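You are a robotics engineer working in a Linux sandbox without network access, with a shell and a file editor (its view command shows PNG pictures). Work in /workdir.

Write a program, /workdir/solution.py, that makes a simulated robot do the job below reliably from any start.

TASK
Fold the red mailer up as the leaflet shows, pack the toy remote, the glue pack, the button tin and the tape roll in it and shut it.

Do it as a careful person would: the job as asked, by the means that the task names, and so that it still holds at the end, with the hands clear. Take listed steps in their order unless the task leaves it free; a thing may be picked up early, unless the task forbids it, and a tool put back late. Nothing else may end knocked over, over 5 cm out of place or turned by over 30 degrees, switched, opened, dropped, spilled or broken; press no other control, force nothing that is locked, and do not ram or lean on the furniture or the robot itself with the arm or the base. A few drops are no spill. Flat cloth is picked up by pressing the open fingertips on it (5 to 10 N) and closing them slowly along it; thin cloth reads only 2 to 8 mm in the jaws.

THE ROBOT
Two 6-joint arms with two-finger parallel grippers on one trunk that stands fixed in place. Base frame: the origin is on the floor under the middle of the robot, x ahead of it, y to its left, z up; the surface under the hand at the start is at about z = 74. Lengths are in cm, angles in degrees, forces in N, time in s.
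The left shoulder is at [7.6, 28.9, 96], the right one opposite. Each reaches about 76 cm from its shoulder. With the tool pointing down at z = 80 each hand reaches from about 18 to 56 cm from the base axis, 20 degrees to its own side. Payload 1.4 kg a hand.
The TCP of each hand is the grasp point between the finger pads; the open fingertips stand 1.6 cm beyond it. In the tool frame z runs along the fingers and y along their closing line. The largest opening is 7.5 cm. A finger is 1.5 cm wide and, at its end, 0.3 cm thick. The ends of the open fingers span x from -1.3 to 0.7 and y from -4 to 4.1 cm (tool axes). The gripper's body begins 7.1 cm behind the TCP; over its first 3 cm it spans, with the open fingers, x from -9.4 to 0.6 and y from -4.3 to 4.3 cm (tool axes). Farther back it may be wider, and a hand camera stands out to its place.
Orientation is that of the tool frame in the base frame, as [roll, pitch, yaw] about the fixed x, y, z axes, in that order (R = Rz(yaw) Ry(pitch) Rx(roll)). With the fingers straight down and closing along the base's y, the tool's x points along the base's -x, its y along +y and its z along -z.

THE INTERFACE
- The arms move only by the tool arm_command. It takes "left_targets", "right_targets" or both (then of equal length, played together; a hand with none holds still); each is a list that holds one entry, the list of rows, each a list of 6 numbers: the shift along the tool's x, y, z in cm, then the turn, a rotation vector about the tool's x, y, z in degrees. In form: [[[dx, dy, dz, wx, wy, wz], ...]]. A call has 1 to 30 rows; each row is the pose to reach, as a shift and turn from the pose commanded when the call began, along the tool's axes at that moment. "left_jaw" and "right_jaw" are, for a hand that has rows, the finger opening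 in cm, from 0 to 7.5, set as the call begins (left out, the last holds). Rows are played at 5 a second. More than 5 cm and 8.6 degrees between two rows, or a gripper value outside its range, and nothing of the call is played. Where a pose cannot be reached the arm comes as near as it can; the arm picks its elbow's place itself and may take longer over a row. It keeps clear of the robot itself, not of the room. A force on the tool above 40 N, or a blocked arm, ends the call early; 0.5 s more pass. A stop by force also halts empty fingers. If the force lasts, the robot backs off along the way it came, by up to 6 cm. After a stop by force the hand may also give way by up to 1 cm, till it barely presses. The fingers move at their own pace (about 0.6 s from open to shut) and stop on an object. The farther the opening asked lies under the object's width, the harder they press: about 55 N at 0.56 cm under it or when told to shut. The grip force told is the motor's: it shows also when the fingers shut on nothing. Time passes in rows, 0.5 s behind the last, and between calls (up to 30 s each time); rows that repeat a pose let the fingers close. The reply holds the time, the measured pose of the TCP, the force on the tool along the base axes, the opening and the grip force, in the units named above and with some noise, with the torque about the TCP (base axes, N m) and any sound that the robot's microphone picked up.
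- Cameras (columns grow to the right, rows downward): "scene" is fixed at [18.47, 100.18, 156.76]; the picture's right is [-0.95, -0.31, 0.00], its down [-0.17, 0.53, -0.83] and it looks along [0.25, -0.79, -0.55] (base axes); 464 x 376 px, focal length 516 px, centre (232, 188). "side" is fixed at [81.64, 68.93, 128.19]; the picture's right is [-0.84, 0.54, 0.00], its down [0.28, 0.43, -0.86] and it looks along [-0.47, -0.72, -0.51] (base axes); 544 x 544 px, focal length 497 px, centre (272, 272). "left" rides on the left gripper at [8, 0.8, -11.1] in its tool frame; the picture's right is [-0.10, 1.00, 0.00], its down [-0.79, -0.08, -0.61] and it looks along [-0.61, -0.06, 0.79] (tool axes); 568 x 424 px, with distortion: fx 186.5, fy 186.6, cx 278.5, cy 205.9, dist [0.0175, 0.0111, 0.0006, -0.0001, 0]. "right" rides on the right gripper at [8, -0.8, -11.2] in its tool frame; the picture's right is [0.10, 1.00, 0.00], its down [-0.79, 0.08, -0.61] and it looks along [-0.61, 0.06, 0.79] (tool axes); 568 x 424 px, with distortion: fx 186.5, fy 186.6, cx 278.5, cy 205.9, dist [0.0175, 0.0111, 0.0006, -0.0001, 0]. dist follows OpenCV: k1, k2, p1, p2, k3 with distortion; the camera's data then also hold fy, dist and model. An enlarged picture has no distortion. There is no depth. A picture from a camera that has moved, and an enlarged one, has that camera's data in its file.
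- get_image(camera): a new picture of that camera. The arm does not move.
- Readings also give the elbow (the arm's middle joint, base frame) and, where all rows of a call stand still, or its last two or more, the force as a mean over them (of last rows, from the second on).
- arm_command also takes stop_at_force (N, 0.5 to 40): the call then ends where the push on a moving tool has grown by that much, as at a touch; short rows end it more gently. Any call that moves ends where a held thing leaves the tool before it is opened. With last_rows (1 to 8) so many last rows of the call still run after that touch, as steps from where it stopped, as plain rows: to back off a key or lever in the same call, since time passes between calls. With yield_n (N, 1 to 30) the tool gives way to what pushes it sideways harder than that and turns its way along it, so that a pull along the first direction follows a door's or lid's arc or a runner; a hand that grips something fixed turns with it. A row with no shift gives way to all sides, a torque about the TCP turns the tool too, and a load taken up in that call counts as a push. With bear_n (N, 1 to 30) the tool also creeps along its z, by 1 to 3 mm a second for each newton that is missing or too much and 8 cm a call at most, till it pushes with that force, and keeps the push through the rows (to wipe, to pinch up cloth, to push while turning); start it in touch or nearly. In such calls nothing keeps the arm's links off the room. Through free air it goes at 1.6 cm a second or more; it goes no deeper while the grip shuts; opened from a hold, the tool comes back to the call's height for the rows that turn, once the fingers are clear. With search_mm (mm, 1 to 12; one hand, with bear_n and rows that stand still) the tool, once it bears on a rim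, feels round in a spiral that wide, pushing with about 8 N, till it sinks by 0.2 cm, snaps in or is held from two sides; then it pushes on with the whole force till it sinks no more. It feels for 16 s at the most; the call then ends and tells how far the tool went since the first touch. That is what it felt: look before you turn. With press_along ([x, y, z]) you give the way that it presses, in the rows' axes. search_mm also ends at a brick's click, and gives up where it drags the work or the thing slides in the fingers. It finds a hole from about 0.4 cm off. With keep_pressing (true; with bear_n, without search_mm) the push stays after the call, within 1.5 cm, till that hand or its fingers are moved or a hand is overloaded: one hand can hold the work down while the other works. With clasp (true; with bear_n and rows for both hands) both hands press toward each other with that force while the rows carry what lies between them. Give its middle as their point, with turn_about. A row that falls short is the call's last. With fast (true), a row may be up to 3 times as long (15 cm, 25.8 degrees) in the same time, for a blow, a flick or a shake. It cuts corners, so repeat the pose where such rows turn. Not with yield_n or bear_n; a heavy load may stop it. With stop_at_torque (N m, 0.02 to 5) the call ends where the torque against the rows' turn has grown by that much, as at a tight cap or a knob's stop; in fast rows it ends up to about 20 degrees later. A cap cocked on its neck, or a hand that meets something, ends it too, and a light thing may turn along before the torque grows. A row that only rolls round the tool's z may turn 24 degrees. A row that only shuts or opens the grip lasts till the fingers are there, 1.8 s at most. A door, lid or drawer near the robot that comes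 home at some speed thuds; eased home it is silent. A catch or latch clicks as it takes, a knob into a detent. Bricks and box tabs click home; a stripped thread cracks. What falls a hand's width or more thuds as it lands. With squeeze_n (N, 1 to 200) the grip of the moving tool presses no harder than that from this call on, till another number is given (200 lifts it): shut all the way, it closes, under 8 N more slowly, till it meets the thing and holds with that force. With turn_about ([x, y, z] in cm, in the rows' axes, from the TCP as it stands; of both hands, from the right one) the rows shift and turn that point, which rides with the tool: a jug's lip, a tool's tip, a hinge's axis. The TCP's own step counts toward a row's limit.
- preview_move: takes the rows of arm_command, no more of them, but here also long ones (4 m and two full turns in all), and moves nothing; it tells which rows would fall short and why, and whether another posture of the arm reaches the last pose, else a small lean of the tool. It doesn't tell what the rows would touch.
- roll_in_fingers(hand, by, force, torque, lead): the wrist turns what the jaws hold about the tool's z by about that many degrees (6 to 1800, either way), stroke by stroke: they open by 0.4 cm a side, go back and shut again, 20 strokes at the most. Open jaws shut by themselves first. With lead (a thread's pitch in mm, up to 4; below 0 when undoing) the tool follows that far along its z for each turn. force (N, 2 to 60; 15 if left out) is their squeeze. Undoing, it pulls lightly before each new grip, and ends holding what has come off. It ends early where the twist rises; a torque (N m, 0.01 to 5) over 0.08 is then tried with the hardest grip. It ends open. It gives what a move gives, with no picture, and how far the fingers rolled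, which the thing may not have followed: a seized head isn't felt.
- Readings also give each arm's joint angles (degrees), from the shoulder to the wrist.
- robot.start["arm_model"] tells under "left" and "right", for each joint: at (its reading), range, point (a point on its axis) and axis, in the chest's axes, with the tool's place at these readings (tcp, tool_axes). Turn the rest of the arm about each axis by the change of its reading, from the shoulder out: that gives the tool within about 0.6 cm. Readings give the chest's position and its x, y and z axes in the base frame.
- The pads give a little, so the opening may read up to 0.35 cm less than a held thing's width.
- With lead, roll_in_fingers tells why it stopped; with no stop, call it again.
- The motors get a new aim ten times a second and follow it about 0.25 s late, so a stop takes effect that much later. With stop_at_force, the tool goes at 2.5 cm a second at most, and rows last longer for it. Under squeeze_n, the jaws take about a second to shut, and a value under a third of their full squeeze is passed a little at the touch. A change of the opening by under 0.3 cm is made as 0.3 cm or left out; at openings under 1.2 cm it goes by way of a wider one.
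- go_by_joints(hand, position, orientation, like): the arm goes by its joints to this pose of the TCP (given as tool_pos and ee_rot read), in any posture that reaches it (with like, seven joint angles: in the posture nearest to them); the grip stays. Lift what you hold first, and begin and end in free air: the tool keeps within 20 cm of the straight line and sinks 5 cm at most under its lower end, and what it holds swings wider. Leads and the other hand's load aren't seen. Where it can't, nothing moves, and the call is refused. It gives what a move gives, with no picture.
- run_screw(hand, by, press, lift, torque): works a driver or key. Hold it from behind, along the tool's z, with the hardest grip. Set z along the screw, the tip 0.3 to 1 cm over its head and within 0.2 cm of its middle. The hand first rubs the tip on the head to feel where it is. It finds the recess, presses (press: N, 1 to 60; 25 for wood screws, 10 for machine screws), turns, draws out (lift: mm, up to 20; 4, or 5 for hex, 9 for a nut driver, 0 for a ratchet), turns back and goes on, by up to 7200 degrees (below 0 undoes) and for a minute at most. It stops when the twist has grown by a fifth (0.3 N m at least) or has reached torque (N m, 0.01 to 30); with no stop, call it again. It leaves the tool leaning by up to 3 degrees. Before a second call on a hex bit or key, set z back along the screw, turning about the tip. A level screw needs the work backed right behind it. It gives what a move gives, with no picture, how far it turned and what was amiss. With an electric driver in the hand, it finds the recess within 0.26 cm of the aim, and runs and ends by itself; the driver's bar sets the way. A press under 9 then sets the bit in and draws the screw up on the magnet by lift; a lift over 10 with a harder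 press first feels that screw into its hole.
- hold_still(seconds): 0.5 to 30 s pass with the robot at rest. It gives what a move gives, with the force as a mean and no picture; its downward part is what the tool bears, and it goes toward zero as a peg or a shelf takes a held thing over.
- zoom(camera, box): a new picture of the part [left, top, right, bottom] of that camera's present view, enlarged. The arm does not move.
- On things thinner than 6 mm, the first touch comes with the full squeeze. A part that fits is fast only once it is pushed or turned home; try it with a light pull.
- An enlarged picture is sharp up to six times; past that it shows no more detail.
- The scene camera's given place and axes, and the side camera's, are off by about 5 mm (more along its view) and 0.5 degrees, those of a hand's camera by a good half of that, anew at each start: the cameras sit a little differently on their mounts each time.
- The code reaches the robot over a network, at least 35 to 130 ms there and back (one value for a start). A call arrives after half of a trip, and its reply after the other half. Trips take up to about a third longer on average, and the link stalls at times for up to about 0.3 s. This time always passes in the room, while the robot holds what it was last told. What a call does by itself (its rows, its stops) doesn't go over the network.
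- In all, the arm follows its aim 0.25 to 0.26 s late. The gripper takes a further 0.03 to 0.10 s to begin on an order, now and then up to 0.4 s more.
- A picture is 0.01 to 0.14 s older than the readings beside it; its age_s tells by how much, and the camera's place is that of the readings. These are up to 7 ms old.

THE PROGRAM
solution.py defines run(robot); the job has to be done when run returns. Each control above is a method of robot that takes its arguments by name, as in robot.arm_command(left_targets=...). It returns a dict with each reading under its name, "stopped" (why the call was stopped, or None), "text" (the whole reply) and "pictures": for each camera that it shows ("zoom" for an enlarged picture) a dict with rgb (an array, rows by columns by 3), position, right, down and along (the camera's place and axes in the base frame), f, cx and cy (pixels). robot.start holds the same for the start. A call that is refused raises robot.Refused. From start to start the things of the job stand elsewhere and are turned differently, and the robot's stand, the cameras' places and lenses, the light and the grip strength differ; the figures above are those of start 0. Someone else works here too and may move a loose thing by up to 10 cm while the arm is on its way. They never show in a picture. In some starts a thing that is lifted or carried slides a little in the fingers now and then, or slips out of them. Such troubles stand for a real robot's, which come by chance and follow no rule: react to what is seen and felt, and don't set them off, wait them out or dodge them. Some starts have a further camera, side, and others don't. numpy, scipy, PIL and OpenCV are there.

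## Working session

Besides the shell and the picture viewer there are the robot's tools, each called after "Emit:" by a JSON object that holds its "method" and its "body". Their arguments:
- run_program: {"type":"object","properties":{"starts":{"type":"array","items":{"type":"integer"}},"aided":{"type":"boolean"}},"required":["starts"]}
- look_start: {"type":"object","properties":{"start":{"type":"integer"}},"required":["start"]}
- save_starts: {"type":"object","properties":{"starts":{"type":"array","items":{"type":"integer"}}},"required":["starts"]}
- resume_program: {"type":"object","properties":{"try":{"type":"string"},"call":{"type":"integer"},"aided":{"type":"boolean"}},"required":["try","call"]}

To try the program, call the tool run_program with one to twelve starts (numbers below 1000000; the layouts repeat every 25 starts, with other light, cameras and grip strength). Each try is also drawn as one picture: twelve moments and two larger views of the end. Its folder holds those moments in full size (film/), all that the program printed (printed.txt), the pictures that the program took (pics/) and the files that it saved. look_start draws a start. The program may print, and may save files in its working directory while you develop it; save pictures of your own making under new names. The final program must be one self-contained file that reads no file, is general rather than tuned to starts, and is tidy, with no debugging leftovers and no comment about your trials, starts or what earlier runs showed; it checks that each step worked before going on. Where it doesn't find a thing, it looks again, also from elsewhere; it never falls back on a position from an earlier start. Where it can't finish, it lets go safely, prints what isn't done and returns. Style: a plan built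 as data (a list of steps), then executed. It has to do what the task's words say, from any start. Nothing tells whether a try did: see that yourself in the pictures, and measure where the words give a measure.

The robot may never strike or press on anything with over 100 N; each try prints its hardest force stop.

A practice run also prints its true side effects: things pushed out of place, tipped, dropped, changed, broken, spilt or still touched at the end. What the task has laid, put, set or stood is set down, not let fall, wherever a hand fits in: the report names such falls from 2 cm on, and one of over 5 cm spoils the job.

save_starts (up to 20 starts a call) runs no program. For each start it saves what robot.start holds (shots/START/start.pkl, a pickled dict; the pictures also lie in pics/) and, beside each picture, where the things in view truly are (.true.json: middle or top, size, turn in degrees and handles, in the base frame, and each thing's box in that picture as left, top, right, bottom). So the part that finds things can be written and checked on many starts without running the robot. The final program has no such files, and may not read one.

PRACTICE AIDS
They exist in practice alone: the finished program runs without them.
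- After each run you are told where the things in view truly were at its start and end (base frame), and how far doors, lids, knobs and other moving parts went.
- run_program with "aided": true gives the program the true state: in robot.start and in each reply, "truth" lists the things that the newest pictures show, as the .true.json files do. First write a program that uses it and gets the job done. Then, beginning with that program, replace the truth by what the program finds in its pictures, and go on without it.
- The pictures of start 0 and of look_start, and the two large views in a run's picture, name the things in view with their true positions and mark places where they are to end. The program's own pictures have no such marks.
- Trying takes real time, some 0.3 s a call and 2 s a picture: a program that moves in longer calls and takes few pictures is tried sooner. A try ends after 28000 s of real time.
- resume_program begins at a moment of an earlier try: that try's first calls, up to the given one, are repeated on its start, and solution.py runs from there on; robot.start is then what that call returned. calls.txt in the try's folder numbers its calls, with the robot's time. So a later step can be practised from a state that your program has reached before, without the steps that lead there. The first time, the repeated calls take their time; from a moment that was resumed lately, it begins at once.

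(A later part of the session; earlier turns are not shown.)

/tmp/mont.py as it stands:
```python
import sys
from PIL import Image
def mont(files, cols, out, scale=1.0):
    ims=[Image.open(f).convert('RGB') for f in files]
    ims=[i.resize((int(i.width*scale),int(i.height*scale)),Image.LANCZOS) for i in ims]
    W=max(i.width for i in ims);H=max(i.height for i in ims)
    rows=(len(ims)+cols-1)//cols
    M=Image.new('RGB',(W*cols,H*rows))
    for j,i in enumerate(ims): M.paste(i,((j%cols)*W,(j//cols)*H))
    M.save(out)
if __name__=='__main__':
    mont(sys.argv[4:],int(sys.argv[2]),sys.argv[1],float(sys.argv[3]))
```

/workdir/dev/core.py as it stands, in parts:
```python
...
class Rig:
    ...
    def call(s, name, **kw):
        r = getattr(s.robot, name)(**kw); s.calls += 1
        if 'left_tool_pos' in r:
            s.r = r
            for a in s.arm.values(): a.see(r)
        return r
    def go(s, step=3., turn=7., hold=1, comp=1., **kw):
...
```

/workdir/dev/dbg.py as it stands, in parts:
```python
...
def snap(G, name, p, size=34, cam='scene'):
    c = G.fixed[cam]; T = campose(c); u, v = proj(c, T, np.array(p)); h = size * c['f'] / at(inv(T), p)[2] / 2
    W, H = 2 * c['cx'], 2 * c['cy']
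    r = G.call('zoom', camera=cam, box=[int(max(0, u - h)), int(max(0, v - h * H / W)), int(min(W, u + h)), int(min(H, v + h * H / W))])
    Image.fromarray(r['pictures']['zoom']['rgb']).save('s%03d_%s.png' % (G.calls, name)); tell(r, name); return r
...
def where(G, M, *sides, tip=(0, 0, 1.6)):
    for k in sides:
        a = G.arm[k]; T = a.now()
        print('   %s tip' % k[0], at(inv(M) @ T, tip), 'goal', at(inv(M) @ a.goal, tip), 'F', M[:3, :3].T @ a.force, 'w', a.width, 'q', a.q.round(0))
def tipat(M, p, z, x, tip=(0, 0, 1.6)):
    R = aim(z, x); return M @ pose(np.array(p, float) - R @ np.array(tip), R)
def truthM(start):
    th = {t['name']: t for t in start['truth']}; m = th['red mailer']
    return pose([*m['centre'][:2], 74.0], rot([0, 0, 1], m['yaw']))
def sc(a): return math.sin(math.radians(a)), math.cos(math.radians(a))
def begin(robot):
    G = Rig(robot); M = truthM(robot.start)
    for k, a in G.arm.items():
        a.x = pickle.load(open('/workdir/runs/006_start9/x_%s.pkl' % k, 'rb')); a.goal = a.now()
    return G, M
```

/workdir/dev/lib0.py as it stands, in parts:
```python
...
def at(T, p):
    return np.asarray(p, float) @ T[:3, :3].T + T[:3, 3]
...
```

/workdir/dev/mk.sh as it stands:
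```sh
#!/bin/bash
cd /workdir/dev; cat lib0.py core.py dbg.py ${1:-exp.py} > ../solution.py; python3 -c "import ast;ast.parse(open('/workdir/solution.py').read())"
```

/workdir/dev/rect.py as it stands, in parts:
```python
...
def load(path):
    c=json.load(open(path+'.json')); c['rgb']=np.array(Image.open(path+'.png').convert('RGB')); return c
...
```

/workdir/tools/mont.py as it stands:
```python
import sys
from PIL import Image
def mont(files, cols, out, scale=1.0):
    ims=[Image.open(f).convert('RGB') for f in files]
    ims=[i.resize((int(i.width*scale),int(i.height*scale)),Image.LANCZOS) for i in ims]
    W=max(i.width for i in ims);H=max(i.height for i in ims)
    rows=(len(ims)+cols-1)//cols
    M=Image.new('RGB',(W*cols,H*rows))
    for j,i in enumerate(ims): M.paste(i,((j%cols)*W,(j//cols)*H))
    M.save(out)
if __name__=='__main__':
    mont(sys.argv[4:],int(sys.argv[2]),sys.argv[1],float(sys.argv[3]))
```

View /workdir/start0/pics/000_scene.png

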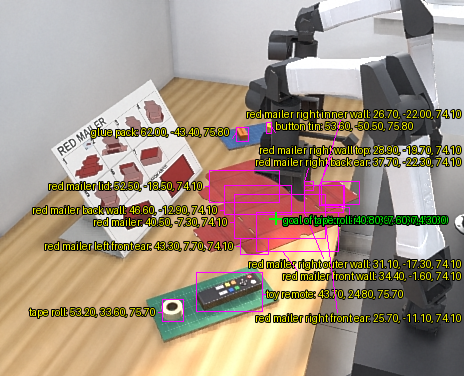

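View /workdir/start0/pics/000_side.png

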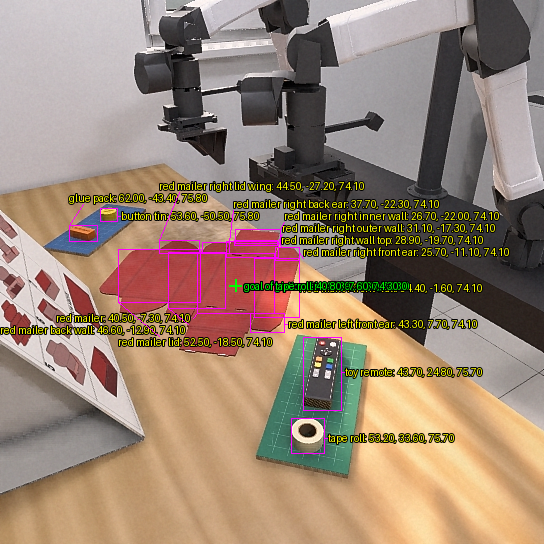

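```bash
cd /workdir; ls pics | head -30; ls runs/004_start1 runs/005_start1 runs/003_start1; cat runs/012_start9/printed.txt | head -60; cat runs/013_start9/printed.txt | head -30
```

```text
runs/003_start1:
blank.png
blank_a.png
blank_b.png
calls.txt
film
film.png
leaf.png
leaf_a.png
leaf_b.png
leaf_c.png
leaf_d.png
pics
printed.txt
solution.py

runs/004_start1:
calls.txt
film
film.png
pics
printed.txt
r0.pkl
solution.py

runs/005_start1:
calls.txt
film
film.png
g0.pkl
g0.png
g1.pkl
g1.png
g2.pkl
g2.png
g3.pkl
g3.png
g4.pkl
g4.png
pics
printed.txt
r0.pkl
r1.pkl
r2.pkl
r3.pkl
r4.pkl
solution.py
t0.pkl
t0.png
t1.pkl
t1.png
t2.pkl
t2.png
t3.pkl
t3.png
t4.pkl
t4.png
   l tip [-0.46 -0.45 -0.26] goal [-2. -1. -6.] F [-8.93 -4.91 23.1 ] w 0.0 q [18. 54. 91. 25. 52. 20.]
   r tip [  2.82 -12.86   0.01] goal [  2.55 -12.53  -0.29] F [ 1.12 -0.56  7.6 ] w 2.95 q [ 52.  32. 120.   4.  80. -35.]
   r tip [  2.38 -10.25   0.08] goal [ 2.55 -7.03 -0.29] F [  4.87 -10.44  10.3 ] w 2.95 q [ 47.  37. 110.  12.  74. -39.]
   r tip [ 2.75 -9.7   0.31] goal [ 2.55 -7.02  0.75] F [-0.13 -1.91 -2.5 ] w 2.95 q [ 46.  37. 110.  13.  74. -40.]
   r tip [ 2.75 -9.66  0.35] goal [ 2.55 -6.97  1.29] F [-1.25 -4.35 -3.6 ] w 2.99 q [ 46.  37. 110.  13.  74. -40.]
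  [up]  [([43.5, 2.7, 74.1], -91.0, 0)]
   r tip [ 2.7  -7.5   1.58] goal [ 2.55 -6.89  1.82] F [ 0.65 -1.28 -3.4 ] w 2.95 q [ 45.  36. 108.  13.  77. -41.]
   r tip [ 2.5  -7.23  1.93] goal [ 2.55 -6.79  2.33] F [-0.69 -0.22 -2.9 ] w 2.95 q [ 45.  36. 108.  13.  77. -41.]
  [up] FW=1 [([43.5, 2.7, 74.1], -91.0, 0)]
   r tip [ 2.35 -6.97  2.91] goal [ 2.55 -6.56  3.14] F [-0.03 -2.   -3.7 ] w 2.95 q [ 45.  34. 107.  14.  77. -41.]
   r tip [ 2.45 -6.58  3.69] goal [ 2.55 -6.23  3.99] F [-0.29 -0.31 -3.5 ] w 2.95 q [ 45.  34. 106.  16.  77. -42.]
  [up] FW=1 [([43.5, 2.7, 74.1], -91.0, 0)]
  [free] FW=1 [([43.5, 2.7, 74.1], -91.0, 0)]
   r tip [14.55 -7.79  0.14] goal [12.5 -7.5 -0.3] F [ 6.07 -4.69  6.  ] w 4.0 q [ 31.  40. 105.  34.  84.  35.]
   r tip [13.1  -7.6   0.42] goal [12.47 -7.5   0.75] F [ 0.88  0.53 -2.8 ] w 3.96 q [ 32.  39. 104.  32.  82.  36.]
   r tip [12.89 -7.31  0.87] goal [12.38 -7.5   1.19] F [ 0.19  0.31 -2.9 ] w 3.96 q [ 32.  39. 104.  32.  82.  36.]
   r tip [12.71 -7.29  1.26] goal [12.23 -7.5   1.6 ] F [ 0.35  1.41 -3.1 ] w 3.96 q [ 32.  38. 104.  33.  82.  36.]
  [e30]  [([43.5, 2.7, 74.1], -91.0, 0)]
   r tip [12.39 -7.35  1.83] goal [11.91 -7.5   2.14] F [ 1.8  -0.04 -3.1 ] w 3.96 q [ 32.  38. 103.  34.  81.  36.]
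   r tip [11.95 -7.34  2.22] goal [11.5  -7.5   2.55] F [ 1.6  -0.04 -2.2 ] w 3.96 q [ 33.  38. 102.  35.  81.  37.]
  [e60]  [([43.5, 2.7, 74.1], -91.0, 0)]
  [free]  [([43.5, 2.7, 74.1], -91.0, 0)]
   l tip [-5.12 -3.43 -0.06] goal [-5. -3. -4.] F [-5.68 -3.5  23.2 ] w 7.49 q [28. 49. 87. 46. 89. 25.]
   r tip [14.91 -7.65 -0.1 ] goal [12.5 -7.5 -0.3] F [ 8.34 -3.81  6.9 ] w 4.03 q [ 29.  38. 109.  29.  80.  33.]
   r tip [14.85 -7.58  0.21] goal [12.47 -7.5   0.86] F [ 4.61  2.56 -3.6 ] w 4.03 q [ 29.  38. 108.  30.  80.  33.]
   r tip [14.78 -7.59  0.62] goal [12.38 -7.5   1.39] F [ 5.74  1.9  -3.5 ] w 4.03 q [ 29.  37. 108.  30.  80.  33.]
  [e20] RFE=7 [([42.2, 4.6, 74.1], -92.0, 0)]
   r tip [14.72 -7.59  1.13] goal [12.23 -7.5   1.9 ] F [ 5.86  1.21 -3.5 ] w 4.03 q [ 29.  36. 108.  31.  80.  33.]
   r tip [14.53 -7.6   1.84] goal [11.91 -7.5   2.56] F [ 5.37  0.89 -3.2 ] w 4.03 q [ 29.  36. 107.  32.  80.  34.]
  [e45] RFE=22 [([42.2, 4.6, 74.1], -92.0, 0)]
   r tip [14.13 -7.61  2.64] goal [11.5  -7.5   3.07] F [ 4.96  1.27 -1.8 ] w 4.03 q [ 30.  35. 106.  34.  80.  34.]
   r tip [13.94 -7.63  2.95] goal [11.02 -7.5   3.39] F [ 6.46  1.13 -1.2 ] w 4.03 q [ 30.  35. 105.  35.  80.  35.]
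  [e75] RFE=36 [([42.2, 4.6, 74.1], -92.0, 0)]
  [free] RFE=16 [([42.2, 4.6, 74.1], -92.0, 0)]
   l tip [-3.33 -4.12  0.29] goal [-4.  -6.5 -1.2] F [0.63 7.63 4.7 ] w 7.49 q [32. 44. 96. 36. 91. 28.]
  [drag] RFE=16 [([37.7, 4.2, 74.1], -84.0, 0)]
  !! right hand out of reach, approached as far as the arm can: row 17 (row 17: the arm would meet the robot's body; short by 0.6 cm and 0.0 degrees)
  !! right hand out of reach, approached as far as the arm can: row 2 (row 2: the arm would meet the robot's body; short by 0.5 cm and 0.0 degrees)
   r tip [  5.84 -13.2    4.44] goal [  5.84 -13.2    4.44] F [-1.53 -1.15  2.4 ] w 0.0 q [ 66.  15. 137.   4. 102. -35.]
  [under] RFE=16 [([37.6, 4.2, 74.1], -84.0, 0)]
   r tip [  5.83 -10.32   0.  ] goal [ 5.  -9.3 -0. ] F [  5.7  -13.67  18.3 ] w 0.0 q [ 62.  27. 135.  -6. 101. -39.]
  [v] RFE=16 [([37.6, 4.2, 74.1], -84.0, 0)]
   r tip [ 5.39 -8.55  0.84] goal [ 5.  -8.2  1.5] F [ 0.13 -0.72 -1.7 ] w 0.0 q [ 59.  26. 133.  -5.  99. -41.]
  [v] RFE=16 [([37.6, 4.2, 74.1], -84.0, 0)]
   r tip [ 5.22 -7.14  1.72] goal [ 5.  -7.   2.5] F [-0.77 -1.63 -3.7 ] w 0.0 q [ 57.  26. 131.  -3.  99. -43.]
  [v] RFE=16 [([37.6, 4.2, 74.1], -84.0, 0)]
  [free] RFE=16 [([37.6, 4.2, 74.1], -84.0, 0)]
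   r tip [ 5.3  -5.55  2.19] goal [ 5.  -5.5  3. ] F [ 1.96 -3.32  1.8 ] w 0.0 q [ 55.  27. 128.  -1.  98. -44.]
  [v] RFE=16 [([37.6, 4.2, 74.1], -84.0, 0)]
  [free] RFE=16 [([37.6, 4.2, 74.1], -84.0, 0)]
   r tip [ 5.33 -3.95  2.14] goal [ 5. -4.  3.] F [ 2.42 -3.77  1.1 ] w 0.0 q [ 53.  28. 125.  -1.  97. -46.]
  [v] RFE=16 [([37.6, 4.2, 74.1], -84.0, 0)]
```

View /workdir/runs/003_start1/leaf.png

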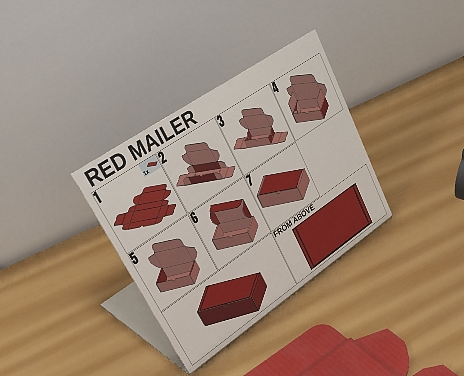

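```bash
cd /workdir; python3 - <<'E'
import pickle,json,glob,numpy as np
s=pickle.load(open('shots/9/start.pkl','rb'))
print(json.dumps(s['arm_model']['right']))
print(s.keys())
th={}
for f in glob.glob('shots/9/pics/*.true.json'):
    for t in json.load(open(f))['things']: th[t['name']]=t
for k,t in th.items(): print({a:b for a,b in t.items() if a!='box'})
E
```

```text
{"at": [32.88, 18.52, 0.0, 89.52, 71.91, 90.24, 32.06], "range": [[-148.0, 173.0], [-88.0, 118.0], [0.0, 0.0], [2.0, 175.0], [-88.0, 88.0], [2.0, 178.0], [-118.0, 118.0]], "point": [[6.0, -30.0, -4.09], [7.68, -28.91, 0.0], [7.68, -28.91, 0.0], [14.72, -24.36, 25.03], [35.84, -10.7, 23.15], [39.17, -8.56, 15.75], [35.86, -10.71, 12.22]], "axis": [[0.0, 0.0, 1.0], [-0.5429, 0.8398, 0.0], [0.0, 0.0, 0.0], [-0.5429, 0.8398, 0.0], [-0.5429, 0.8398, 0.0], [-0.8398, -0.5429, -0.0009], [0.0031, -0.0031, -1.0]], "slides": [false, false, false, false, false, false, false], "tcp": [31.5, -10.82, -0.89], "tool_axes": [[-0.9999, -0.0143, -0.003], [-0.0142, 0.9999, -0.0031], [0.0031, -0.0031, -1.0]]}
dict_keys(['stopped', 'text', 't', 'left_tool_pos', 'left_ee_rot', 'left_force', 'left_moment', 'left_gripper_width', 'left_finger_force', 'left_joint angles', 'left_elbow', 'right_tool_pos', 'right_ee_rot', 'right_force', 'right_moment', 'right_gripper_width', 'right_finger_force', 'right_joint angles', 'right_elbow', 'chest position', 'chest axes', 'pictures', 'arm_model'])
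{'name': 'red mailer', 'centre': [42.2, 4.6, 74.1], 'size': [21.6, 10.8, 0.3], 'yaw': -92.0, 'tilt': 0, 'foot_top_z': [74.0, 74.3]}
{'name': 'toy remote', 'centre': [46.3, 36.3, 75.7], 'size': [14.0, 4.0, 1.8], 'yaw': -5.0, 'tilt': 0, 'foot_top_z': [74.8, 76.6]}
{'name': 'red mailer inside', 'top': [42.6, 4.6, 74.3], 'size': [17.2, 8.1], 'yaw': -92.0}
{'name': 'glue pack', 'centre': [49.2, -38.2, 75.8], 'size': [5.8, 2.6, 2.0], 'yaw': -130.0, 'tilt': 0, 'foot_top_z': [74.8, 76.8]}
{'name': 'button tin', 'centre': [39.8, -32.4, 75.8], 'size': [3.9, 3.9, 2.0], 'yaw': -122.0, 'tilt': 0, 'foot_top_z': [74.8, 76.8]}
{'name': 'tape roll', 'centre': [33.4, 37.8, 75.7], 'size': [4.1, 4.1, 1.9], 'yaw': 83.0, 'tilt': 0, 'foot_top_z': [74.8, 76.7]}
{'name': 'red mailer right front ear', 'centre': [33.6, -8.0, 74.1], 'handles': [[34.0, -9.8, 74.1]], 'moves': 'turns', 'axis': [-1.0, 0.03, 0.0], 'pivot': [33.5, -5.6, 74.1], 'now': -0.0, 'shut_open': [90.0, 0.0]}
{'name': 'red mailer right wall top', 'centre': [41.7, -12.4, 74.1], 'moves': 'turns', 'axis': [-1.0, 0.03, 0.0], 'pivot': [41.7, -12.0, 74.1], 'now': 0.0, 'shut_open': [90.0, 0.0]}
{'name': 'red mailer right outer wall', 'centre': [41.8, -9.2, 74.1], 'moves': 'turns', 'axis': [-1.0, 0.03, 0.0], 'pivot': [41.9, -6.2, 74.1], 'now': -0.0, 'shut_open': [90.0, 0.0]}
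{'name': 'red mailer right inner wall', 'centre': [41.5, -15.6, 74.1], 'handles': [[41.5, -17.6, 74.1]], 'moves': 'turns', 'axis': [-1.0, 0.03, 0.0], 'pivot': [41.6, -12.7, 74.1], 'now': 0.0, 'shut_open': [90.0, 0.0]}
{'name': 'red mailer left front ear', 'centre': [34.5, 17.7, 74.1], 'handles': [[35.0, 19.5, 74.1]], 'moves': 'turns', 'axis': [1.0, -0.03, 0.0], 'pivot': [34.2, 15.4, 74.1], 'now': -0.0, 'shut_open': [90.0, 0.0]}
{'name': 'red mailer front wall', 'centre': [34.0, 4.9, 74.1], 'moves': 'turns', 'axis': [0.03, 1.0, 0.0], 'pivot': [36.8, 4.8, 74.1], 'now': -0.0, 'shut_open': [90.0, 0.0]}
{'name': 'red mailer right back ear', 'centre': [50.0, -8.6, 74.1], 'handles': [[49.5, -10.4, 74.1]], 'moves': 'turns', 'axis': [-1.0, 0.03, 0.0], 'pivot': [50.2, -6.2, 74.1], 'now': 0.0, 'shut_open': [90.0, 0.0]}
{'name': 'red mailer left outer wall', 'centre': [42.7, 18.3, 74.1], 'moves': 'turns', 'axis': [1.0, -0.03, 0.0], 'pivot': [42.6, 15.4, 74.1], 'now': -0.0, 'shut_open': [90.0, 0.0]}
{'name': 'red mailer left wall top', 'centre': [42.8, 21.6, 74.1], 'moves': 'turns', 'axis': [1.0, -0.03, 0.0], 'pivot': [42.8, 21.2, 74.1], 'now': 0.0, 'shut_open': [90.0, 0.0]}
{'name': 'red mailer left inner wall', 'centre': [42.9, 24.7, 74.1], 'handles': [[43.0, 26.8, 74.1]], 'moves': 'turns', 'axis': [1.0, -0.03, 0.0], 'pivot': [42.8, 21.9, 74.1], 'now': 0.0, 'shut_open': [90.0, 0.0]}
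```

```bash
cd /workdir; cat > dev/exp.py <<'E'
def run(robot):
    G, M = begin(robot)
    L = lambda z, v=0: tipat(M, [-6, -3 + v, z], [0, 0, -1], [0, -1, 0])
    G.go(left=L(8)); G.go(left=[L(1), L(-4)], step=1); where(G, M, 'left')
    jaw = 4; tip = (0, -jaw / 2, 1.6)
    def R(u, z, t=15):
        s, c = sc(t); return tipat(M, [u, -7.7, z], [-s, 0, -c], [0, -1, 0], tip)
    def A(r, a, t): s, c = sc(a); return R(10.5 + r * c, 0.15 + r * s, t)
    see = lambda n: snap(G, n, at(M, [12, -6, 3]), size=24, cam='scene')
    G.go(right=[R(17, 8), R(16.5, 1.5)], right_jaw=jaw)
    G.go(right=R(16.5, -0.3), step=0.5); G.go(right=R(12.5, -0.3), step=0.5)
    G.go(right=[R(10.5 + 2.0 * sc(a)[1], 0.3 + 3.2 * sc(a)[0]) for a in (10, 20, 30, 45, 60, 75)], step=0.4); where(G, M, 'right', tip=tip); see('up')
    G.go(right=[R(15, 3), R(16.5, 1.5, 25), R(16.5, 0.1, 25)], step=1); see('free')
    for top in (60, 90, 115, 135):
        G.go(right=[R(14, 0.2, 25)] + [A(3.3, a, 25 * min(1, (120 - a) / 60)) for a in np.linspace(10, top, 7)], step=1); where(G, M, 'right', tip=tip); see('at%d' % top)
        if top == 90: G.call('hold_still', seconds=20); see('held')
        G.go(right=[A(3.3, top - 40, 25 * min(1, (160 - top) / 60)), R(16, 0.5, 25)], step=1); see('free')
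        if top == 90: G.call('hold_still', seconds=20); see('rested')
    G.go(right=R(18, 9), step=2)
    r = see('away'); M = truthM(r)
    # front wall, firm push
    G.go(left=L(3)); L = lambda z: tipat(M, [-7, -1, z], [0, 0, -1], [0, -1, 0])
    G.go(left=[L(3), L(-6)], step=1)
    see = lambda n: snap(G, n, at(M, [3, -9, 2]), size=20, cam='side')
    for t, deep in ((10, 4.5), (0, 4.5)):
        s, c = sc(t); jaw = 3; tip = (0, jaw / 2, 1.6)
        F = lambda v, z: tipat(M, [4, v, z], [0, s, -c], [1, 0, 0], tip)
        print(F(0, 0)[:3, 1] @ M[:3, 1])
        if F(0, 0)[:3, 1] @ M[:3, 1] > 0: tip = (0, -jaw / 2, 1.6)
        if t == 0: G.go(right=F(-12.5, 3), right_jaw=0); tip = (0, 0, 1.6)
        else: G.go(right=[F(-12.5, 9), F(-12.5, 2)], right_jaw=jaw)
        G.go(right=F(-12.5, -0.5), step=0.5); where(G, M, 'right', tip=tip)
        G.go(right=F(-11.15 + deep, -0.5), step=0.5); where(G, M, 'right', tip=tip); see('push')
        for z in (0.3, 0.8, 1.3, 1.8, 2.4, 3.0, 3.6):
            G.go(right=F(-11.15 + deep + 0.1 * z, z), step=0.3); where(G, M, 'right', tip=tip)
            if z in (0.8, 1.8, 3.6): see('z')
        G.go(right=F(-13, 4), step=1); r = see('free'); M = truthM(r)
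E
bash dev/mk.sh; cd dev; python3 dry.py 9 | grep -E "IK|Error|Trace"
```

```text
(no output)
```

Emit:
{"method": "run_program", "body": {"starts": [9], "aided": true}}

```text
start 9: the program ran to its end; ended at 123 s after 65 calls; force stops 0; side effects: mailer is still touched; mailer left side is still touched; picture: runs/014_start9/film.png
truly, at the start (base frame, cm): red mailer middle [42.2, 4.6, 74.1], turned -92.0 degrees; toy remote middle [46.3, 36.3, 75.7], turned -5.0 degrees; red mailer inside top [42.6, 4.6, 74.3], turned -92.0 degrees; glue pack middle [49.2, -38.2, 75.8], turned -130.0 degrees; button tin middle [39.8, -32.4, 75.8], turned -122.0 degrees; tape roll middle [33.4, 37.8, 75.7], turned 83.0 degrees; red mailer right front ear middle [33.6, -8.0, 74.1], turned to -0.0 degrees (shut 90.0, open 0.0); red mailer right wall top middle [41.7, -12.4, 74.1], turned to 0.0 degrees (shut 90.0, open 0.0); red mailer right outer wall middle [41.8, -9.2, 74.1], turned to -0.0 degrees (shut 90.0, open 0.0); red mailer right inner wall middle [41.5, -15.6, 74.1], turned to 0.0 degrees (shut 90.0, open 0.0); red mailer left front ear middle [34.5, 17.7, 74.1], turned to -0.0 degrees (shut 90.0, open 0.0); red mailer front wall middle [34.0, 4.9, 74.1], turned to -0.0 degrees (shut 90.0, open 0.0); red mailer right back ear middle [50.0, -8.6, 74.1], turned to 0.0 degrees (shut 90.0, open 0.0); red mailer left outer wall middle [42.7, 18.3, 74.1], turned to -0.0 degrees (shut 90.0, open 0.0); red mailer left wall top middle [42.8, 21.6, 74.1], turned to 0.0 degrees (shut 90.0, open 0.0); red mailer left inner wall middle [42.9, 24.7, 74.1], turned to 0.0 degrees (shut 90.0, open 0.0)
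truly, at the end (base frame, cm): red mailer middle [42.3, 4.5, 74.1], turned -92.0 degrees; toy remote middle [46.3, 36.3, 75.7], turned -5.0 degrees; red mailer inside top [42.7, 4.5, 74.3], turned -92.0 degrees; glue pack middle [49.2, -38.2, 75.8], turned -130.0 degrees; button tin middle [39.8, -32.4, 75.8], turned -122.0 degrees; tape roll middle [33.4, 37.8, 75.7], turned 83.0 degrees; red mailer front wall middle [34.0, 4.8, 74.1], turned to 0.0 degrees (shut 90.0, open 0.0); red mailer left outer wall middle [42.7, 18.3, 74.2], turned to 0.0 degrees (shut 90.0, open 0.0); red mailer left front ear middle [34.5, 17.7, 74.2], turned to 0.0 degrees (shut 90.0, open 0.0); red mailer right front ear middle [33.7, -7.4, 75.8], turned to 43.0 degrees (shut 90.0, open 0.0); red mailer left wall top middle [42.8, 21.5, 74.2], turned to -0.0 degrees (shut 90.0, open 0.0); red mailer left back ear middle [50.9, 17.1, 74.2], turned to 0.0 degrees (shut 90.0, open 0.0); red mailer back wall middle [50.6, 4.3, 74.1], turned to -0.0 degrees (shut 90.0, open 0.0); red mailer left inner wall middle [42.9, 24.7, 74.2], turned to -0.0 degrees (shut 90.0, open 0.0); red mailer right outer wall middle [41.9, -9.2, 74.2], turned to -0.0 degrees (shut 90.0, open 0.0); red mailer right wall top middle [41.7, -12.4, 74.2], turned to -0.0 degrees (shut 90.0, open 0.0)
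truly, parts that move: red mailer right front ear turns from 90 (shut) to 0 (open) degrees: -0 at the start, -0 to 108.6 on the way, 43 at the end; red mailer right wall top turns from 90 (shut) to 0 (open) degrees: 0 at the start, 0 to 0 on the way, -0 at the end; red mailer right outer wall turns from 90 (shut) to 0 (open) degrees: -0 at the start, -0 to -0 on the way, -0 at the end; red mailer right inner wall turns from 90 (shut) to 0 (open) degrees: 0 at the start, 0 to 0 on the way, -0 at the end; red mailer left front ear turns from 90 (shut) to 0 (open) degrees: -0 at the start, -0 to -0 on the way, 0 at the end; red mailer front wall turns from 90 (shut) to 0 (open) degrees: -0 at the start, -0 to 1.3 on the way, 0 at the end; red mailer right back ear turns from 90 (shut) to 0 (open) degrees: 0 at the start, 0 to 0 on the way, 0 at the end; red mailer left outer wall turns from 90 (shut) to 0 (open) degrees: -0 at the start, -0 to -0 on the way, 0 at the end
and 2.0 degrees)
   r tip [  4.24 -10.88   0.05] goal [  4.  -12.5  -0.5] F [0.35 4.41 7.4 ] w 0.0 q [ 54.  48.  90.  42.  90. -33.]
  !! right hand out of reach, approached as far as the arm can: row 7 (row 7: the arm would meet the other arm; short by 0.7 cm and 0.0 degrees)
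   r tip [  4.44 -10.48   0.08] goal [  4.44 -10.48   0.08] F [ 5.22 -6.32  7.  ] w 0.0 q [ 53.  50.  84.  48.  88. -34.]
  [push] RFE=43 [([42.3, 4.5, 74.1], -92.0, 0)]
  !! right hand out of reach, approached as far as the arm can: row 1 (row 1: the arm would meet the other arm; short by 0.8 cm and 1.0 degrees)
   r tip [  4.44 -10.48   0.08] goal [  4.44 -10.48   0.08] F [ 5.41 -5.81  6.2 ] w 0.0 q [ 53.  50.  84.  48.  88. -35.]
  !! right hand out of reach, approached as far as the arm can: row 1 (row 1: the arm would meet the other arm; short by 0.9 cm and 1.0 degrees)
   r tip [  4.44 -10.48   0.08] goal [  4.44 -10.48   0.08] F [ 4.77 -4.84  7.7 ] w 0.0 q [ 53.  50.  84.  48.  88. -35.]
  [z] RFE=43 [([42.3, 4.5, 74.1], -92.0, 0)]
  !! right hand out of reach, approached as far as the arm can: row 1 (row 1: the arm would meet the other arm; short by 0.8 cm and 1.0 degrees)
   r tip [  4.44 -10.47   0.08] goal [  4.44 -10.47   0.08] F [ 5.81 -5.9   6.9 ] w 0.0 q [ 53.  50.  84.  48.  88. -35.]
  !! right hand out of reach, approached as far as the arm can: row 1 (row 1: the arm would meet the other arm; short by 0.8 cm and 1.0 degrees)
   r tip [  4.44 -10.47   0.08] goal [  4.44 -10.47   0.08] F [ 4.48 -5.05  7.1 ] w 0.0 q [ 53.  50.  84.  48.  88. -35.]
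  [z] RFE=43 [([42.3, 4.5, 74.1], -92.0, 0)]
  !! right hand out of reach, approached as far as the arm can: row 1 (row 1: the arm would meet the other arm; short by 0.7 cm and 1.0 degrees)
   r tip [  4.44 -10.47   0.08] goal [  4.44 -10.47   0.08] F [ 5.98 -5.09  6.1 ] w 0.0 q [ 53.  50.  84.  48.  88. -35.]
  !! right hand out of reach, approached as far as the arm can: row 1 (row 1: the arm would meet the other arm; short by 0.7 cm and 1.0 degrees)
   r tip [  4.44 -10.47   0.08] goal [  4.44 -10.47   0.08] F [ 5.75 -4.3   7.3 ] w 0.0 q [ 53.  50.  84.  48.  88. -35.]
  !! right hand out of reach, approached as far as the arm can: row 1 (row 1: the arm would meet the other arm; short by 0.7 cm and 1.0 degrees)
   r tip [  4.44 -10.48   0.09] goal [  4.44 -10.48   0.09] F [ 4.87 -4.83  6.3 ] w 0.0 q [ 53.  50.  84.  48.  88. -35.]
  [z] RFE=43 [([42.3, 4.5, 74.1], -92.0, 0)]
  [free] RFE=43 [([42.3, 4.5, 74.1], -92.0, 0)]
```

```bash
cd /workdir; cut -c1-150 runs/014_start9/printed.txt | head -34
```

```text
   l tip [-6.1  -3.46 -0.05] goal [-6. -3. -4.] F [-4.99 -3.28 23.6 ] w 7.49 q [27. 48. 89. 44. 89. 24.]
   r tip [13.99 -7.85  2.85] goal [11.02 -7.7   3.39] F [ 7.85  1.57 -0.5 ] w 4.03 q [ 30.  35. 106.  35.  81.  35.]
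  [up] RFE=35 [([42.2, 4.6, 74.1], -92.0, 0)]
  [free] RFE=13 [([42.2, 4.6, 74.1], -92.0, 0)]
   r tip [12.97 -7.9   2.57] goal [12.15 -7.7   3.01] F [ 3.29  0.41 -3.  ] w 4.0 q [ 26.  32. 114.  23.  68.  32.]
  [at60] RFE=48 [([42.2, 4.6, 74.1], -92.0, 0)]
  [free] RFE=21 [([42.2, 4.6, 74.1], -92.0, 0)]
   r tip [10.74 -7.69  3.29] goal [10.5  -7.7   3.45] F [ 4.05 -4.16  0.3 ] w 4.0 q [ 33.  36. 103.  34.  79.  37.]
  [at90] RFE=81 [([42.2, 4.6, 74.1], -92.0, 0)]
  [held] RFE=80 [([42.2, 4.6, 74.1], -92.0, 0)]
  [free] RFE=37 [([42.2, 4.6, 74.1], -92.0, 0)]
  [rested] RFE=34 [([42.2, 4.6, 74.1], -92.0, 0)]
   r tip [ 9.49 -7.54  3.22] goal [ 9.11 -7.7   3.14] F [ 4.62 -3.24  1.8 ] w 4.0 q [39. 43. 90. 46. 88. 42.]
  [at115] RFE=104 [([42.2, 4.6, 74.1], -92.0, 0)]
  [free] RFE=39 [([42.2, 4.6, 74.1], -92.0, 0)]
  !! right hand out of reach, approached as far as the arm can: row 15 (row 15: the arm would meet the other arm; short by 0.6 cm and 3.0 degrees)
   r tip [ 9.24 -7.58  3.08] goal [ 9.24 -7.58  3.08] F [ 4.82 -3.23  0.8 ] w 4.0 q [39. 43. 90. 46. 88. 42.]
  [at135] RFE=108 [([42.2, 4.5, 74.1], -92.0, 0)]
  [free] RFE=36 [([42.2, 4.5, 74.1], -92.0, 0)]
  [away] RFE=43 [([42.2, 4.5, 74.1], -92.0, 0)]
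-0.984807753012208
  !! right hand out of reach, approached as far as the arm can: row 14 (row 14: the arm would meet the other arm; short by 0.8 cm and 5.0 degrees)
   r tip [  4.04 -12.02  -0.15] goal [  4.  -12.5  -0.5] F [-2.01  0.13  5.6 ] w 2.99 q [ 58.  45.  95.  35.  98. -31.]
  !! right hand out of reach, approached as far as the arm can: row 10 (row 10: the arm would meet the other arm; short by 0.6 cm and 0.0 degrees)
  !! the right forearm leant on something, up to 5 N
   r tip [  3.93 -10.88  -0.18] goal [  3.93 -10.88  -0.18] F [  4.05 -10.06   5.9 ] w 3.02 q [ 54.  49.  87.  42.  94. -34.]
  [push] RFE=43 [([42.3, 4.5, 74.1], -92.0, 0)]
  !! right hand out of reach, approached as far as the arm can: row 1 (row 1: the arm would meet the other arm; short by 0.9 cm and 1.0 degrees)
   r tip [  3.94 -10.88  -0.18] goal [  3.94 -10.88  -0.18] F [  4.58 -10.85   6.4 ] w 3.02 q [ 54.  49.  87.  42.  94. -34.]
  !! right hand out of reach, approached as far as the arm can: row 1 (row 1: the arm would meet the other arm; short by 1.0 cm and 1.0 degrees)
   r tip [  3.94 -10.87  -0.18] goal [  3.94 -10.87  -0.18] F [  4.66 -10.24   6.2 ] w 3.02 q [ 54.  49.  87.  42.  94. -34.]
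  [z] RFE=43 [([42.3, 4.5, 74.1], -92.0, 0)]
  !! right hand out of reach, approached as far as the arm can: row 1 (row 1: the arm would meet the other arm; short by 1.8 cm and 3.0 degrees)
   r tip [  3.94 -10.86  -0.18] goal [  3.94 -10.86  -0.18] F [  3.95 -10.07   6.2 ] w 3.02 q [ 54.  49.  87.  42.  94. -34.]
```

```bash
cd /workdir; cat > dev/exp.py <<'E'
def run(robot):
    G, M = begin(robot)
    L = lambda z, v=0: tipat(M, [-8, 1, z], [0.2, 0, -1], [0, -1, 0], (0, -3.75, 1.6))
    L = lambda z, v=0: tipat(M, [-12, -1 + v, z], [0, 0, -1], [0, -1, 0])
    G.go(left=L(8)); G.go(left=[L(1), L(-5)], step=1); where(G, M, 'left')
    jaw = 4; tip = (0, -jaw / 2, 1.6)
    def R(u, z, t=15):
        s, c = sc(t); return tipat(M, [u, -7.7, z], [-s, 0, -c], [0, -1, 0], tip)
    def A(r, a, t): s, c = sc(a); return R(10.5 + r * c, 0.15 + r * s, t)
    see = lambda n: snap(G, n, at(M, [12, -6, 3]), size=24, cam='scene')
    G.go(right=[R(17, 8), R(16.5, 1.5)], right_jaw=jaw)
    G.go(right=R(16.5, -0.3), step=0.5); G.go(right=R(12.5, -0.3), step=0.5)
    G.go(right=[R(10.5 + 2.0 * sc(a)[1], 0.3 + 3.2 * sc(a)[0]) for a in (10, 20, 30, 45, 60, 75)], step=0.4); where(G, M, 'right', tip=tip); see('up')
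    G.go(right=[R(15, 3), R(21, 3, 25)], step=1); see('free'); jaw = 0; tip = (0, 0, 1.6)
    G.go(right=R(18, 0.2, 25), right_jaw=0)
    T = lambda a: 25 * min(1, (120 - a) / 60)
    for top in (45, 70, 100, 120, 145):
        G.go(right=[R(14, 0.2, 25)] + [A(3.3, a, T(a)) for a in np.linspace(10, top, 7)], step=1); where(G, M, 'right', tip=tip); see('at%d' % top)
        G.go(right=[A(3.3, a, T(a)) for a in np.linspace(top, 10, 7)] + [R(18, 0.5, 25)], step=1); see('free')
        if top == 100:
            G.call('hold_still', seconds=20); see('rested')
            G.go(right=[R(14, 0.2, 25)] + [A(3.3, a, T(a)) for a in np.linspace(10, top, 7)], step=1); G.call('hold_still', seconds=20); see('held')
            G.go(right=[A(3.3, a, T(a)) for a in np.linspace(top, 10, 7)] + [R(18, 0.5, 25)], step=1); see('free')
    G.go(right=R(18, 9), step=2)
    r = see('away'); M = truthM(r)
    # front wall, firm push
    G.go(right=tipat(M, [14, -14, 12], [0, 0, -1], [0, -1, 0]))
    G.go(left=L(3)); L = lambda z: tipat(M, [-9, 2, z], [0, 0, -1], [-0.7, -0.7, 0])
    G.go(left=[L(3), L(-6)], step=1)
    see = lambda n: snap(G, n, at(M, [3, -9, 2]), size=20, cam='side')
    for t, deep in ((10, 4.), (0, 4.)):
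        s, c = sc(t); jaw = 0; tip = (0, 0, 1.6)
        F = lambda v, z: tipat(M, [7, v, z], [0, s, -c], [1, 0, 0], tip)
        G.go(right=[F(-13, 9), F(-12.5, 2)], right_jaw=jaw)
        G.go(right=F(-12.5, -0.5), step=0.5); where(G, M, 'right', tip=tip)
        G.go(right=F(-11.15 + deep, -0.5), step=0.5); where(G, M, 'right', tip=tip); see('push')
        for z in (0.3, 0.8, 1.3, 1.8, 2.4, 3.0, 3.6):
            G.go(right=F(-11.15 + deep + 0.1 * z, z), step=0.3); where(G, M, 'right', tip=tip)
            if z in (0.8, 1.8, 3.6): see('z')
        G.go(right=F(-13, 4), step=1); r = see('free'); M = truthM(r)
E
bash dev/mk.sh; cd dev; python3 dry.py 9 | grep -E "IK|Error|Trace"
```

```text
(no output)
```

Emit:
{"method": "run_program", "body": {"starts": [9], "aided": true}}

```text
start 9: the program ran to its end; ended at 155 s after 74 calls; force stops 0; side effects: mailer is still touched; mailer left side is still touched; picture: runs/015_start9/film.png
truly, at the start (base frame, cm): red mailer middle [42.2, 4.6, 74.1], turned -92.0 degrees; toy remote middle [46.3, 36.3, 75.7], turned -5.0 degrees; red mailer inside top [42.6, 4.6, 74.3], turned -92.0 degrees; glue pack middle [49.2, -38.2, 75.8], turned -130.0 degrees; button tin middle [39.8, -32.4, 75.8], turned -122.0 degrees; tape roll middle [33.4, 37.8, 75.7], turned 83.0 degrees; red mailer right front ear middle [33.6, -8.0, 74.1], turned to -0.0 degrees (shut 90.0, open 0.0); red mailer right wall top middle [41.7, -12.4, 74.1], turned to 0.0 degrees (shut 90.0, open 0.0); red mailer right outer wall middle [41.8, -9.2, 74.1], turned to -0.0 degrees (shut 90.0, open 0.0); red mailer right inner wall middle [41.5, -15.6, 74.1], turned to 0.0 degrees (shut 90.0, open 0.0); red mailer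 left front ear middle [34.5, 17.7, 74.1], turned to -0.0 degrees (shut 90.0, open 0.0); red mailer front wall middle [34.0, 4.9, 74.1], turned to -0.0 degrees (shut 90.0, open 0.0); red mailer right back ear middle [50.0, -8.6, 74.1], turned to 0.0 degrees (shut 90.0, open 0.0); red mailer left outer wall middle [42.7, 18.3, 74.1], turned to -0.0 degrees (shut 90.0, open 0.0); red mailer left wall top middle [42.8, 21.6, 74.1], turned to 0.0 degrees (shut 90.0, open 0.0); red mailer left inner wall middle [42.9, 24.7, 74.1], turned to 0.0 degrees (shut 90.0, open 0.0)
truly, at the end (base frame, cm): red mailer middle [42.5, 4.5, 74.1], turned -91.0 degrees; toy remote middle [46.3, 36.3, 75.7], turned -5.0 degrees; red mailer inside top [42.9, 4.5, 74.3], turned -91.0 degrees; glue pack middle [49.2, -38.2, 75.8], turned -130.0 degrees; button tin middle [39.8, -32.4, 75.8], turned -122.0 degrees; tape roll middle [33.4, 37.8, 75.7], turned 83.0 degrees; red mailer left outer wall middle [42.7, 18.3, 74.1], turned to -0.0 degrees (shut 90.0, open 0.0); red mailer right front ear middle [34.2, -6.5, 76.4], turned to 74.4 degrees (shut 90.0, open 0.0); red mailer left back ear middle [50.9, 17.2, 74.2], turned to 0.0 degrees (shut 90.0, open 0.0); red mailer left wall top middle [42.8, 21.5, 74.2], turned to 0.3 degrees (shut 90.0, open 0.0); red mailer front wall middle [34.3, 4.6, 74.1], turned to 0.0 degrees (shut 90.0, open 0.0); red mailer left front ear middle [34.6, 17.5, 74.2], turned to 0.0 degrees (shut 90.0, open 0.0); red mailer left inner wall middle [42.8, 24.7, 74.2], turned to -0.0 degrees (shut 90.0, open 0.0); red mailer back wall middle [50.9, 4.4, 74.1], turned to 0.0 degrees (shut 90.0, open 0.0); red mailer right outer wall middle [42.4, -9.2, 74.1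], turned to -0.0 degrees (shut 90.0, open 0.0); red mailer left lid wing middle [59.2, 16.1, 74.2], turned to 0.0 degrees (shut 90.0, open 0.0)
truly, parts that move: red mailer right front ear turns from 90 (shut) to 0 (open) degrees: -0 at the start, -0 to 141 on the way, 74.4 at the end; red mailer right wall top turns from 90 (shut) to 0 (open) degrees: 0 at the start, 0 to 0 on the way, -0 at the end; red mailer right outer wall turns from 90 (shut) to 0 (open) degrees: -0 at the start, -0 to -0 on the way, -0 at the end; red mailer right inner wall turns from 90 (shut) to 0 (open) degrees: 0 at the start, 0 to 0 on the way, 0 at the end; red mailer left front ear turns from 90 (shut) to 0 (open) degrees: -0 at the start, -0 to -0 on the way, 0 at the end; red mailer front wall turns from 90 (shut) to 0 (open) degrees: -0 at the start, -0 to 7.4 on the way, 0 at the end; red mailer right back ear turns from 90 (shut) to 0 (open) degrees: 0 at the start, 0 to 0 on the way, 0 at the end; red mailer left outer wall turns from 90 (shut) to 0 (open) degrees: -0 at the start, -0 to -0 on the way, -0 at the end
], -91.0, 0)]
  [free] RFE=74 [([42.5, 4.5, 74.1], -91.0, 0)]
  !! right hand out of reach, approached as far as the arm can: row 2 (row 2: the arm would meet the other arm; short by 1.2 cm and 3.0 degrees)
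   r tip [  6.9  -13.11   0.35] goal [  7.  -12.5  -0.5] F [-0.69 -0.71  3.2 ] w 0.0 q [ 53.  42. 100.  39.  87. -35.]
   r tip [ 7.06 -7.7   0.27] goal [ 7.   -7.15 -0.5 ] F [ 4.3  -5.73  2.  ] w 0.0 q [ 47.  48.  88.  44.  87. -41.]
  [push] RFE=74 [([42.5, 4.5, 74.1], -91.0, 0)]
  !! right hand out of reach, approached as far as the arm can: row 1 (row 1: the arm would meet the other arm; short by 2.2 cm and 3.0 degrees)
   r tip [ 7.06 -7.69  0.27] goal [ 7.06 -7.69  0.27] F [ 5.18 -4.81  1.2 ] w 0.0 q [ 47.  48.  88.  44.  87. -41.]
  !! right hand out of reach, approached as far as the arm can: row 1 (row 1: the arm would meet the other arm; short by 1.6 cm and 2.0 degrees)
   r tip [ 7.06 -7.68  0.28] goal [ 7.06 -7.68  0.28] F [ 4.68 -4.82  2.2 ] w 0.0 q [ 47.  48.  88.  44.  87. -41.]
  [z] RFE=74 [([42.5, 4.5, 74.1], -91.0, 0)]
  !! right hand out of reach, approached as far as the arm can: row 1 (row 1: the arm would meet the other arm; short by 1.7 cm and 2.0 degrees)
   r tip [ 7.06 -7.67  0.27] goal [ 7.06 -7.67  0.27] F [ 3.98 -4.73  1.  ] w 0.0 q [ 47.  48.  88.  44.  87. -41.]
  !! right hand out of reach, approached as far as the arm can: row 1 (row 1: the arm would meet the other arm; short by 1.6 cm and 2.0 degrees)
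   r tip [ 7.06 -7.66  0.27] goal [ 7.06 -7.66  0.27] F [ 4.87 -4.22  1.3 ] w 0.0 q [ 47.  48.  88.  44.  87. -41.]
  [z] RFE=74 [([42.5, 4.5, 74.1], -91.0, 0)]
  !! right hand out of reach, approached as far as the arm can: row 1 (row 1: the arm would meet the other arm; short by 1.7 cm and 2.0 degrees)
   r tip [ 7.05 -7.65  0.27] goal [ 7.05 -7.65  0.27] F [ 4.56 -3.52  1.  ] w 0.0 q [ 47.  48.  88.  44.  87. -41.]
  !! right hand out of reach, approached as far as the arm can: row 1 (row 1: the arm would meet the other arm; short by 1.7 cm and 2.0 degrees)
   r tip [ 7.04 -7.65  0.25] goal [ 7.04 -7.65  0.25] F [ 4.48 -4.52  2.1 ] w 0.0 q [ 47.  48.  88.  44.  87. -41.]
  !! right hand out of reach, approached as far as the arm can: row 1 (row 1: the arm would meet the other arm; short by 1.7 cm and 2.0 degrees)
   r tip [ 7.04 -7.65  0.25] goal [ 7.04 -7.65  0.25] F [ 3.58 -4.34  1.  ] w 0.0 q [ 47.  48.  88.  44.  87. -41.]
  [z] RFE=74 [([42.5, 4.5, 74.1], -91.0, 0)]
  [free] RFE=74 [([42.5, 4.5, 74.1], -91.0, 0)]
```

```bash
cd /workdir; cut -c1-130 runs/015_start9/printed.txt | head -28
```

```text
   l tip [-11.98  -1.57  -0.09] goal [-12.  -1.  -5.] F [-2.67 -3.7  28.1 ] w 7.49 q [19. 48. 89. 45. 89. 15.]
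   r tip [13.94 -7.89  2.88] goal [11.02 -7.7   3.39] F [ 6.76  1.24 -0.6 ] w 4.03 q [ 30.  35. 106.  35.  81.  35.]
  [up] RFE=35 [([42.2, 4.6, 74.1], -92.0, 0)]
  [free] RFE=14 [([42.2, 4.6, 74.1], -92.0, 0)]
   r tip [13.88 -7.76  2.12] goal [12.83 -7.7   2.48] F [ 4.3  -0.05 -2.5 ] w 0.0 q [ 22.  32. 117.  21.  68.  28.]
  [at45] RFE=39 [([42.2, 4.6, 74.1], -92.0, 0)]
  [free] RFE=18 [([42.2, 4.6, 74.1], -92.0, 0)]
   r tip [11.94 -7.79  3.1 ] goal [11.63 -7.7   3.25] F [ 2.83 -3.8   2.1 ] w 0.0 q [ 26.  32. 114.  25.  71.  31.]
  [at70] RFE=69 [([42.2, 4.6, 74.1], -92.0, 0)]
  [free] RFE=33 [([42.2, 4.6, 74.1], -92.0, 0)]
   r tip [10.26 -7.63  3.27] goal [ 9.93 -7.7   3.4 ] F [ 4.43 -3.75  0.8 ] w 0.0 q [ 33.  37. 102.  37.  82.  37.]
  [at100] RFE=93 [([42.2, 4.6, 74.1], -92.0, 0)]
  [free] RFE=47 [([42.2, 4.6, 74.1], -92.0, 0)]
  [rested] RFE=47 [([42.2, 4.6, 74.1], -92.0, 0)]
  [held] RFE=93 [([42.2, 4.6, 74.1], -92.0, 0)]
  [free] RFE=53 [([42.2, 4.6, 74.1], -92.0, 0)]
   r tip [ 9.1  -7.71  3.13] goal [ 8.85 -7.7   3.01] F [ 5.37 -4.72  0.5 ] w 0.0 q [38. 42. 92. 46. 89. 41.]
  [at120] RFE=113 [([42.2, 4.6, 74.1], -92.0, 0)]
  [free] RFE=59 [([42.2, 4.6, 74.1], -92.0, 0)]
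   r tip [ 7.94 -7.66  2.21] goal [ 7.8  -7.7   2.04] F [ 5.74 -4.    1.1 ] w 0.0 q [42. 51. 79. 58. 96. 46.]
  [at145] RFE=140 [([42.2, 4.6, 74.1], -92.0, 0)]
  [free] RFE=74 [([42.2, 4.6, 74.1], -92.0, 0)]
  [away] RFE=74 [([42.2, 4.6, 74.1], -92.0, 0)]
   r tip [  7.3  -12.73  -0.2 ] goal [  7.  -12.5  -0.5] F [-1.17 -0.94  6.9 ] w 0.0 q [ 57.  39. 107.  29.  97. -30.]
   r tip [  7.29 -11.09  -0.21] goal [ 7.   -7.15 -0.5 ] F [  2.59 -11.12   7.8 ] w 0.0 q [ 53.  44.  98.  38.  91. -34.]
  [push] RFE=74 [([42.3, 4.6, 74.1], -92.0, 0)]
   r tip [  7.47 -10.74  -0.07] goal [ 7.   -7.12  0.3 ] F [ 1.39 -8.36 -1.5 ] w 0.0 q [ 52.  43.  98.  38.  91. -35.]
   r tip [  7.48 -10.71  -0.03] goal [ 7.   -7.07  0.8 ] F [ 0.87 -7.77 -2.  ] w 0.0 q [ 52.  43.  98.  38.  91. -35.]
```

```bash
cd /workdir; cut -c1-130 runs/015_start9/printed.txt | sed -n 29,38p; cat runs/015_start9/calls.txt | sed -n 1,5p
```

```text
  [z] RFE=74 [([42.5, 4.5, 74.1], -91.0, 0)]
   r tip [  7.5  -10.68   0.08] goal [ 7.   -7.02  1.3 ] F [-0.68 -6.23 -3.4 ] w 0.0 q [ 52.  43.  98.  38.  91. -35.]
   r tip [  7.52 -10.64   0.43] goal [ 7.   -6.97  1.8 ] F [-0.99 -6.04 -3.6 ] w 0.0 q [ 52.  43.  98.  39.  91. -35.]
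  [z] RFE=74 FW=4 [([42.5, 4.5, 74.1], -91.0, 0)]
   r tip [  7.53 -10.59   0.75] goal [ 7.   -6.91  2.4 ] F [-1.29 -6.05 -5.1 ] w 0.0 q [ 52.  43.  97.  40.  91. -35.]
   r tip [ 6.94 -7.26  2.93] goal [ 7.   -6.85  3.  ] F [-1.39 -0.25 -2.8 ] w 0.0 q [ 50.  41.  95.  39.  95. -37.]
   r tip [ 6.93 -7.2   3.12] goal [ 7.   -6.79  3.6 ] F [-0.66 -1.02 -3.3 ] w 0.0 q [ 50.  40.  95.  39.  95. -37.]
  [z] RFE=74 [([42.5, 4.5, 74.1], -91.0, 0)]
  [free] RFE=74 [([42.5, 4.5, 74.1], -91.0, 0)]
  !! right hand out of reach, approached as far as the arm can: row 2 (row 2: the arm would meet the other arm; short by 1.2 cm an
1 2.2 s arm_command
2 5.6 s arm_command
3 7.8 s arm_command
4 9.4 s arm_command
5 11.7 s arm_command
```

```bash
cd /workdir; ls runs/015_start9 | tr '\n' ' '; python3 tools/mont.py /tmp/a.png 3 0.9 $(ls runs/015_start9/s0*_{push,z}.png | sort | head -3)
```

```text
calls.txt film film.png pics printed.txt s007_up.png s009_free.png s012_at45.png s014_free.png s016_at70.png s018_free.png s020_at100.png s022_free.png s024_rested.png s027_held.png s029_free.png s031_at120.png s033_free.png s035_at145.png s037_free.png s039_away.png s046_push.png s049_z.png s052_z.png s056_z.png s058_free.png s062_push.png s065_z.png s068_z.png s072_z.png s074_free.png solution.py 
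```

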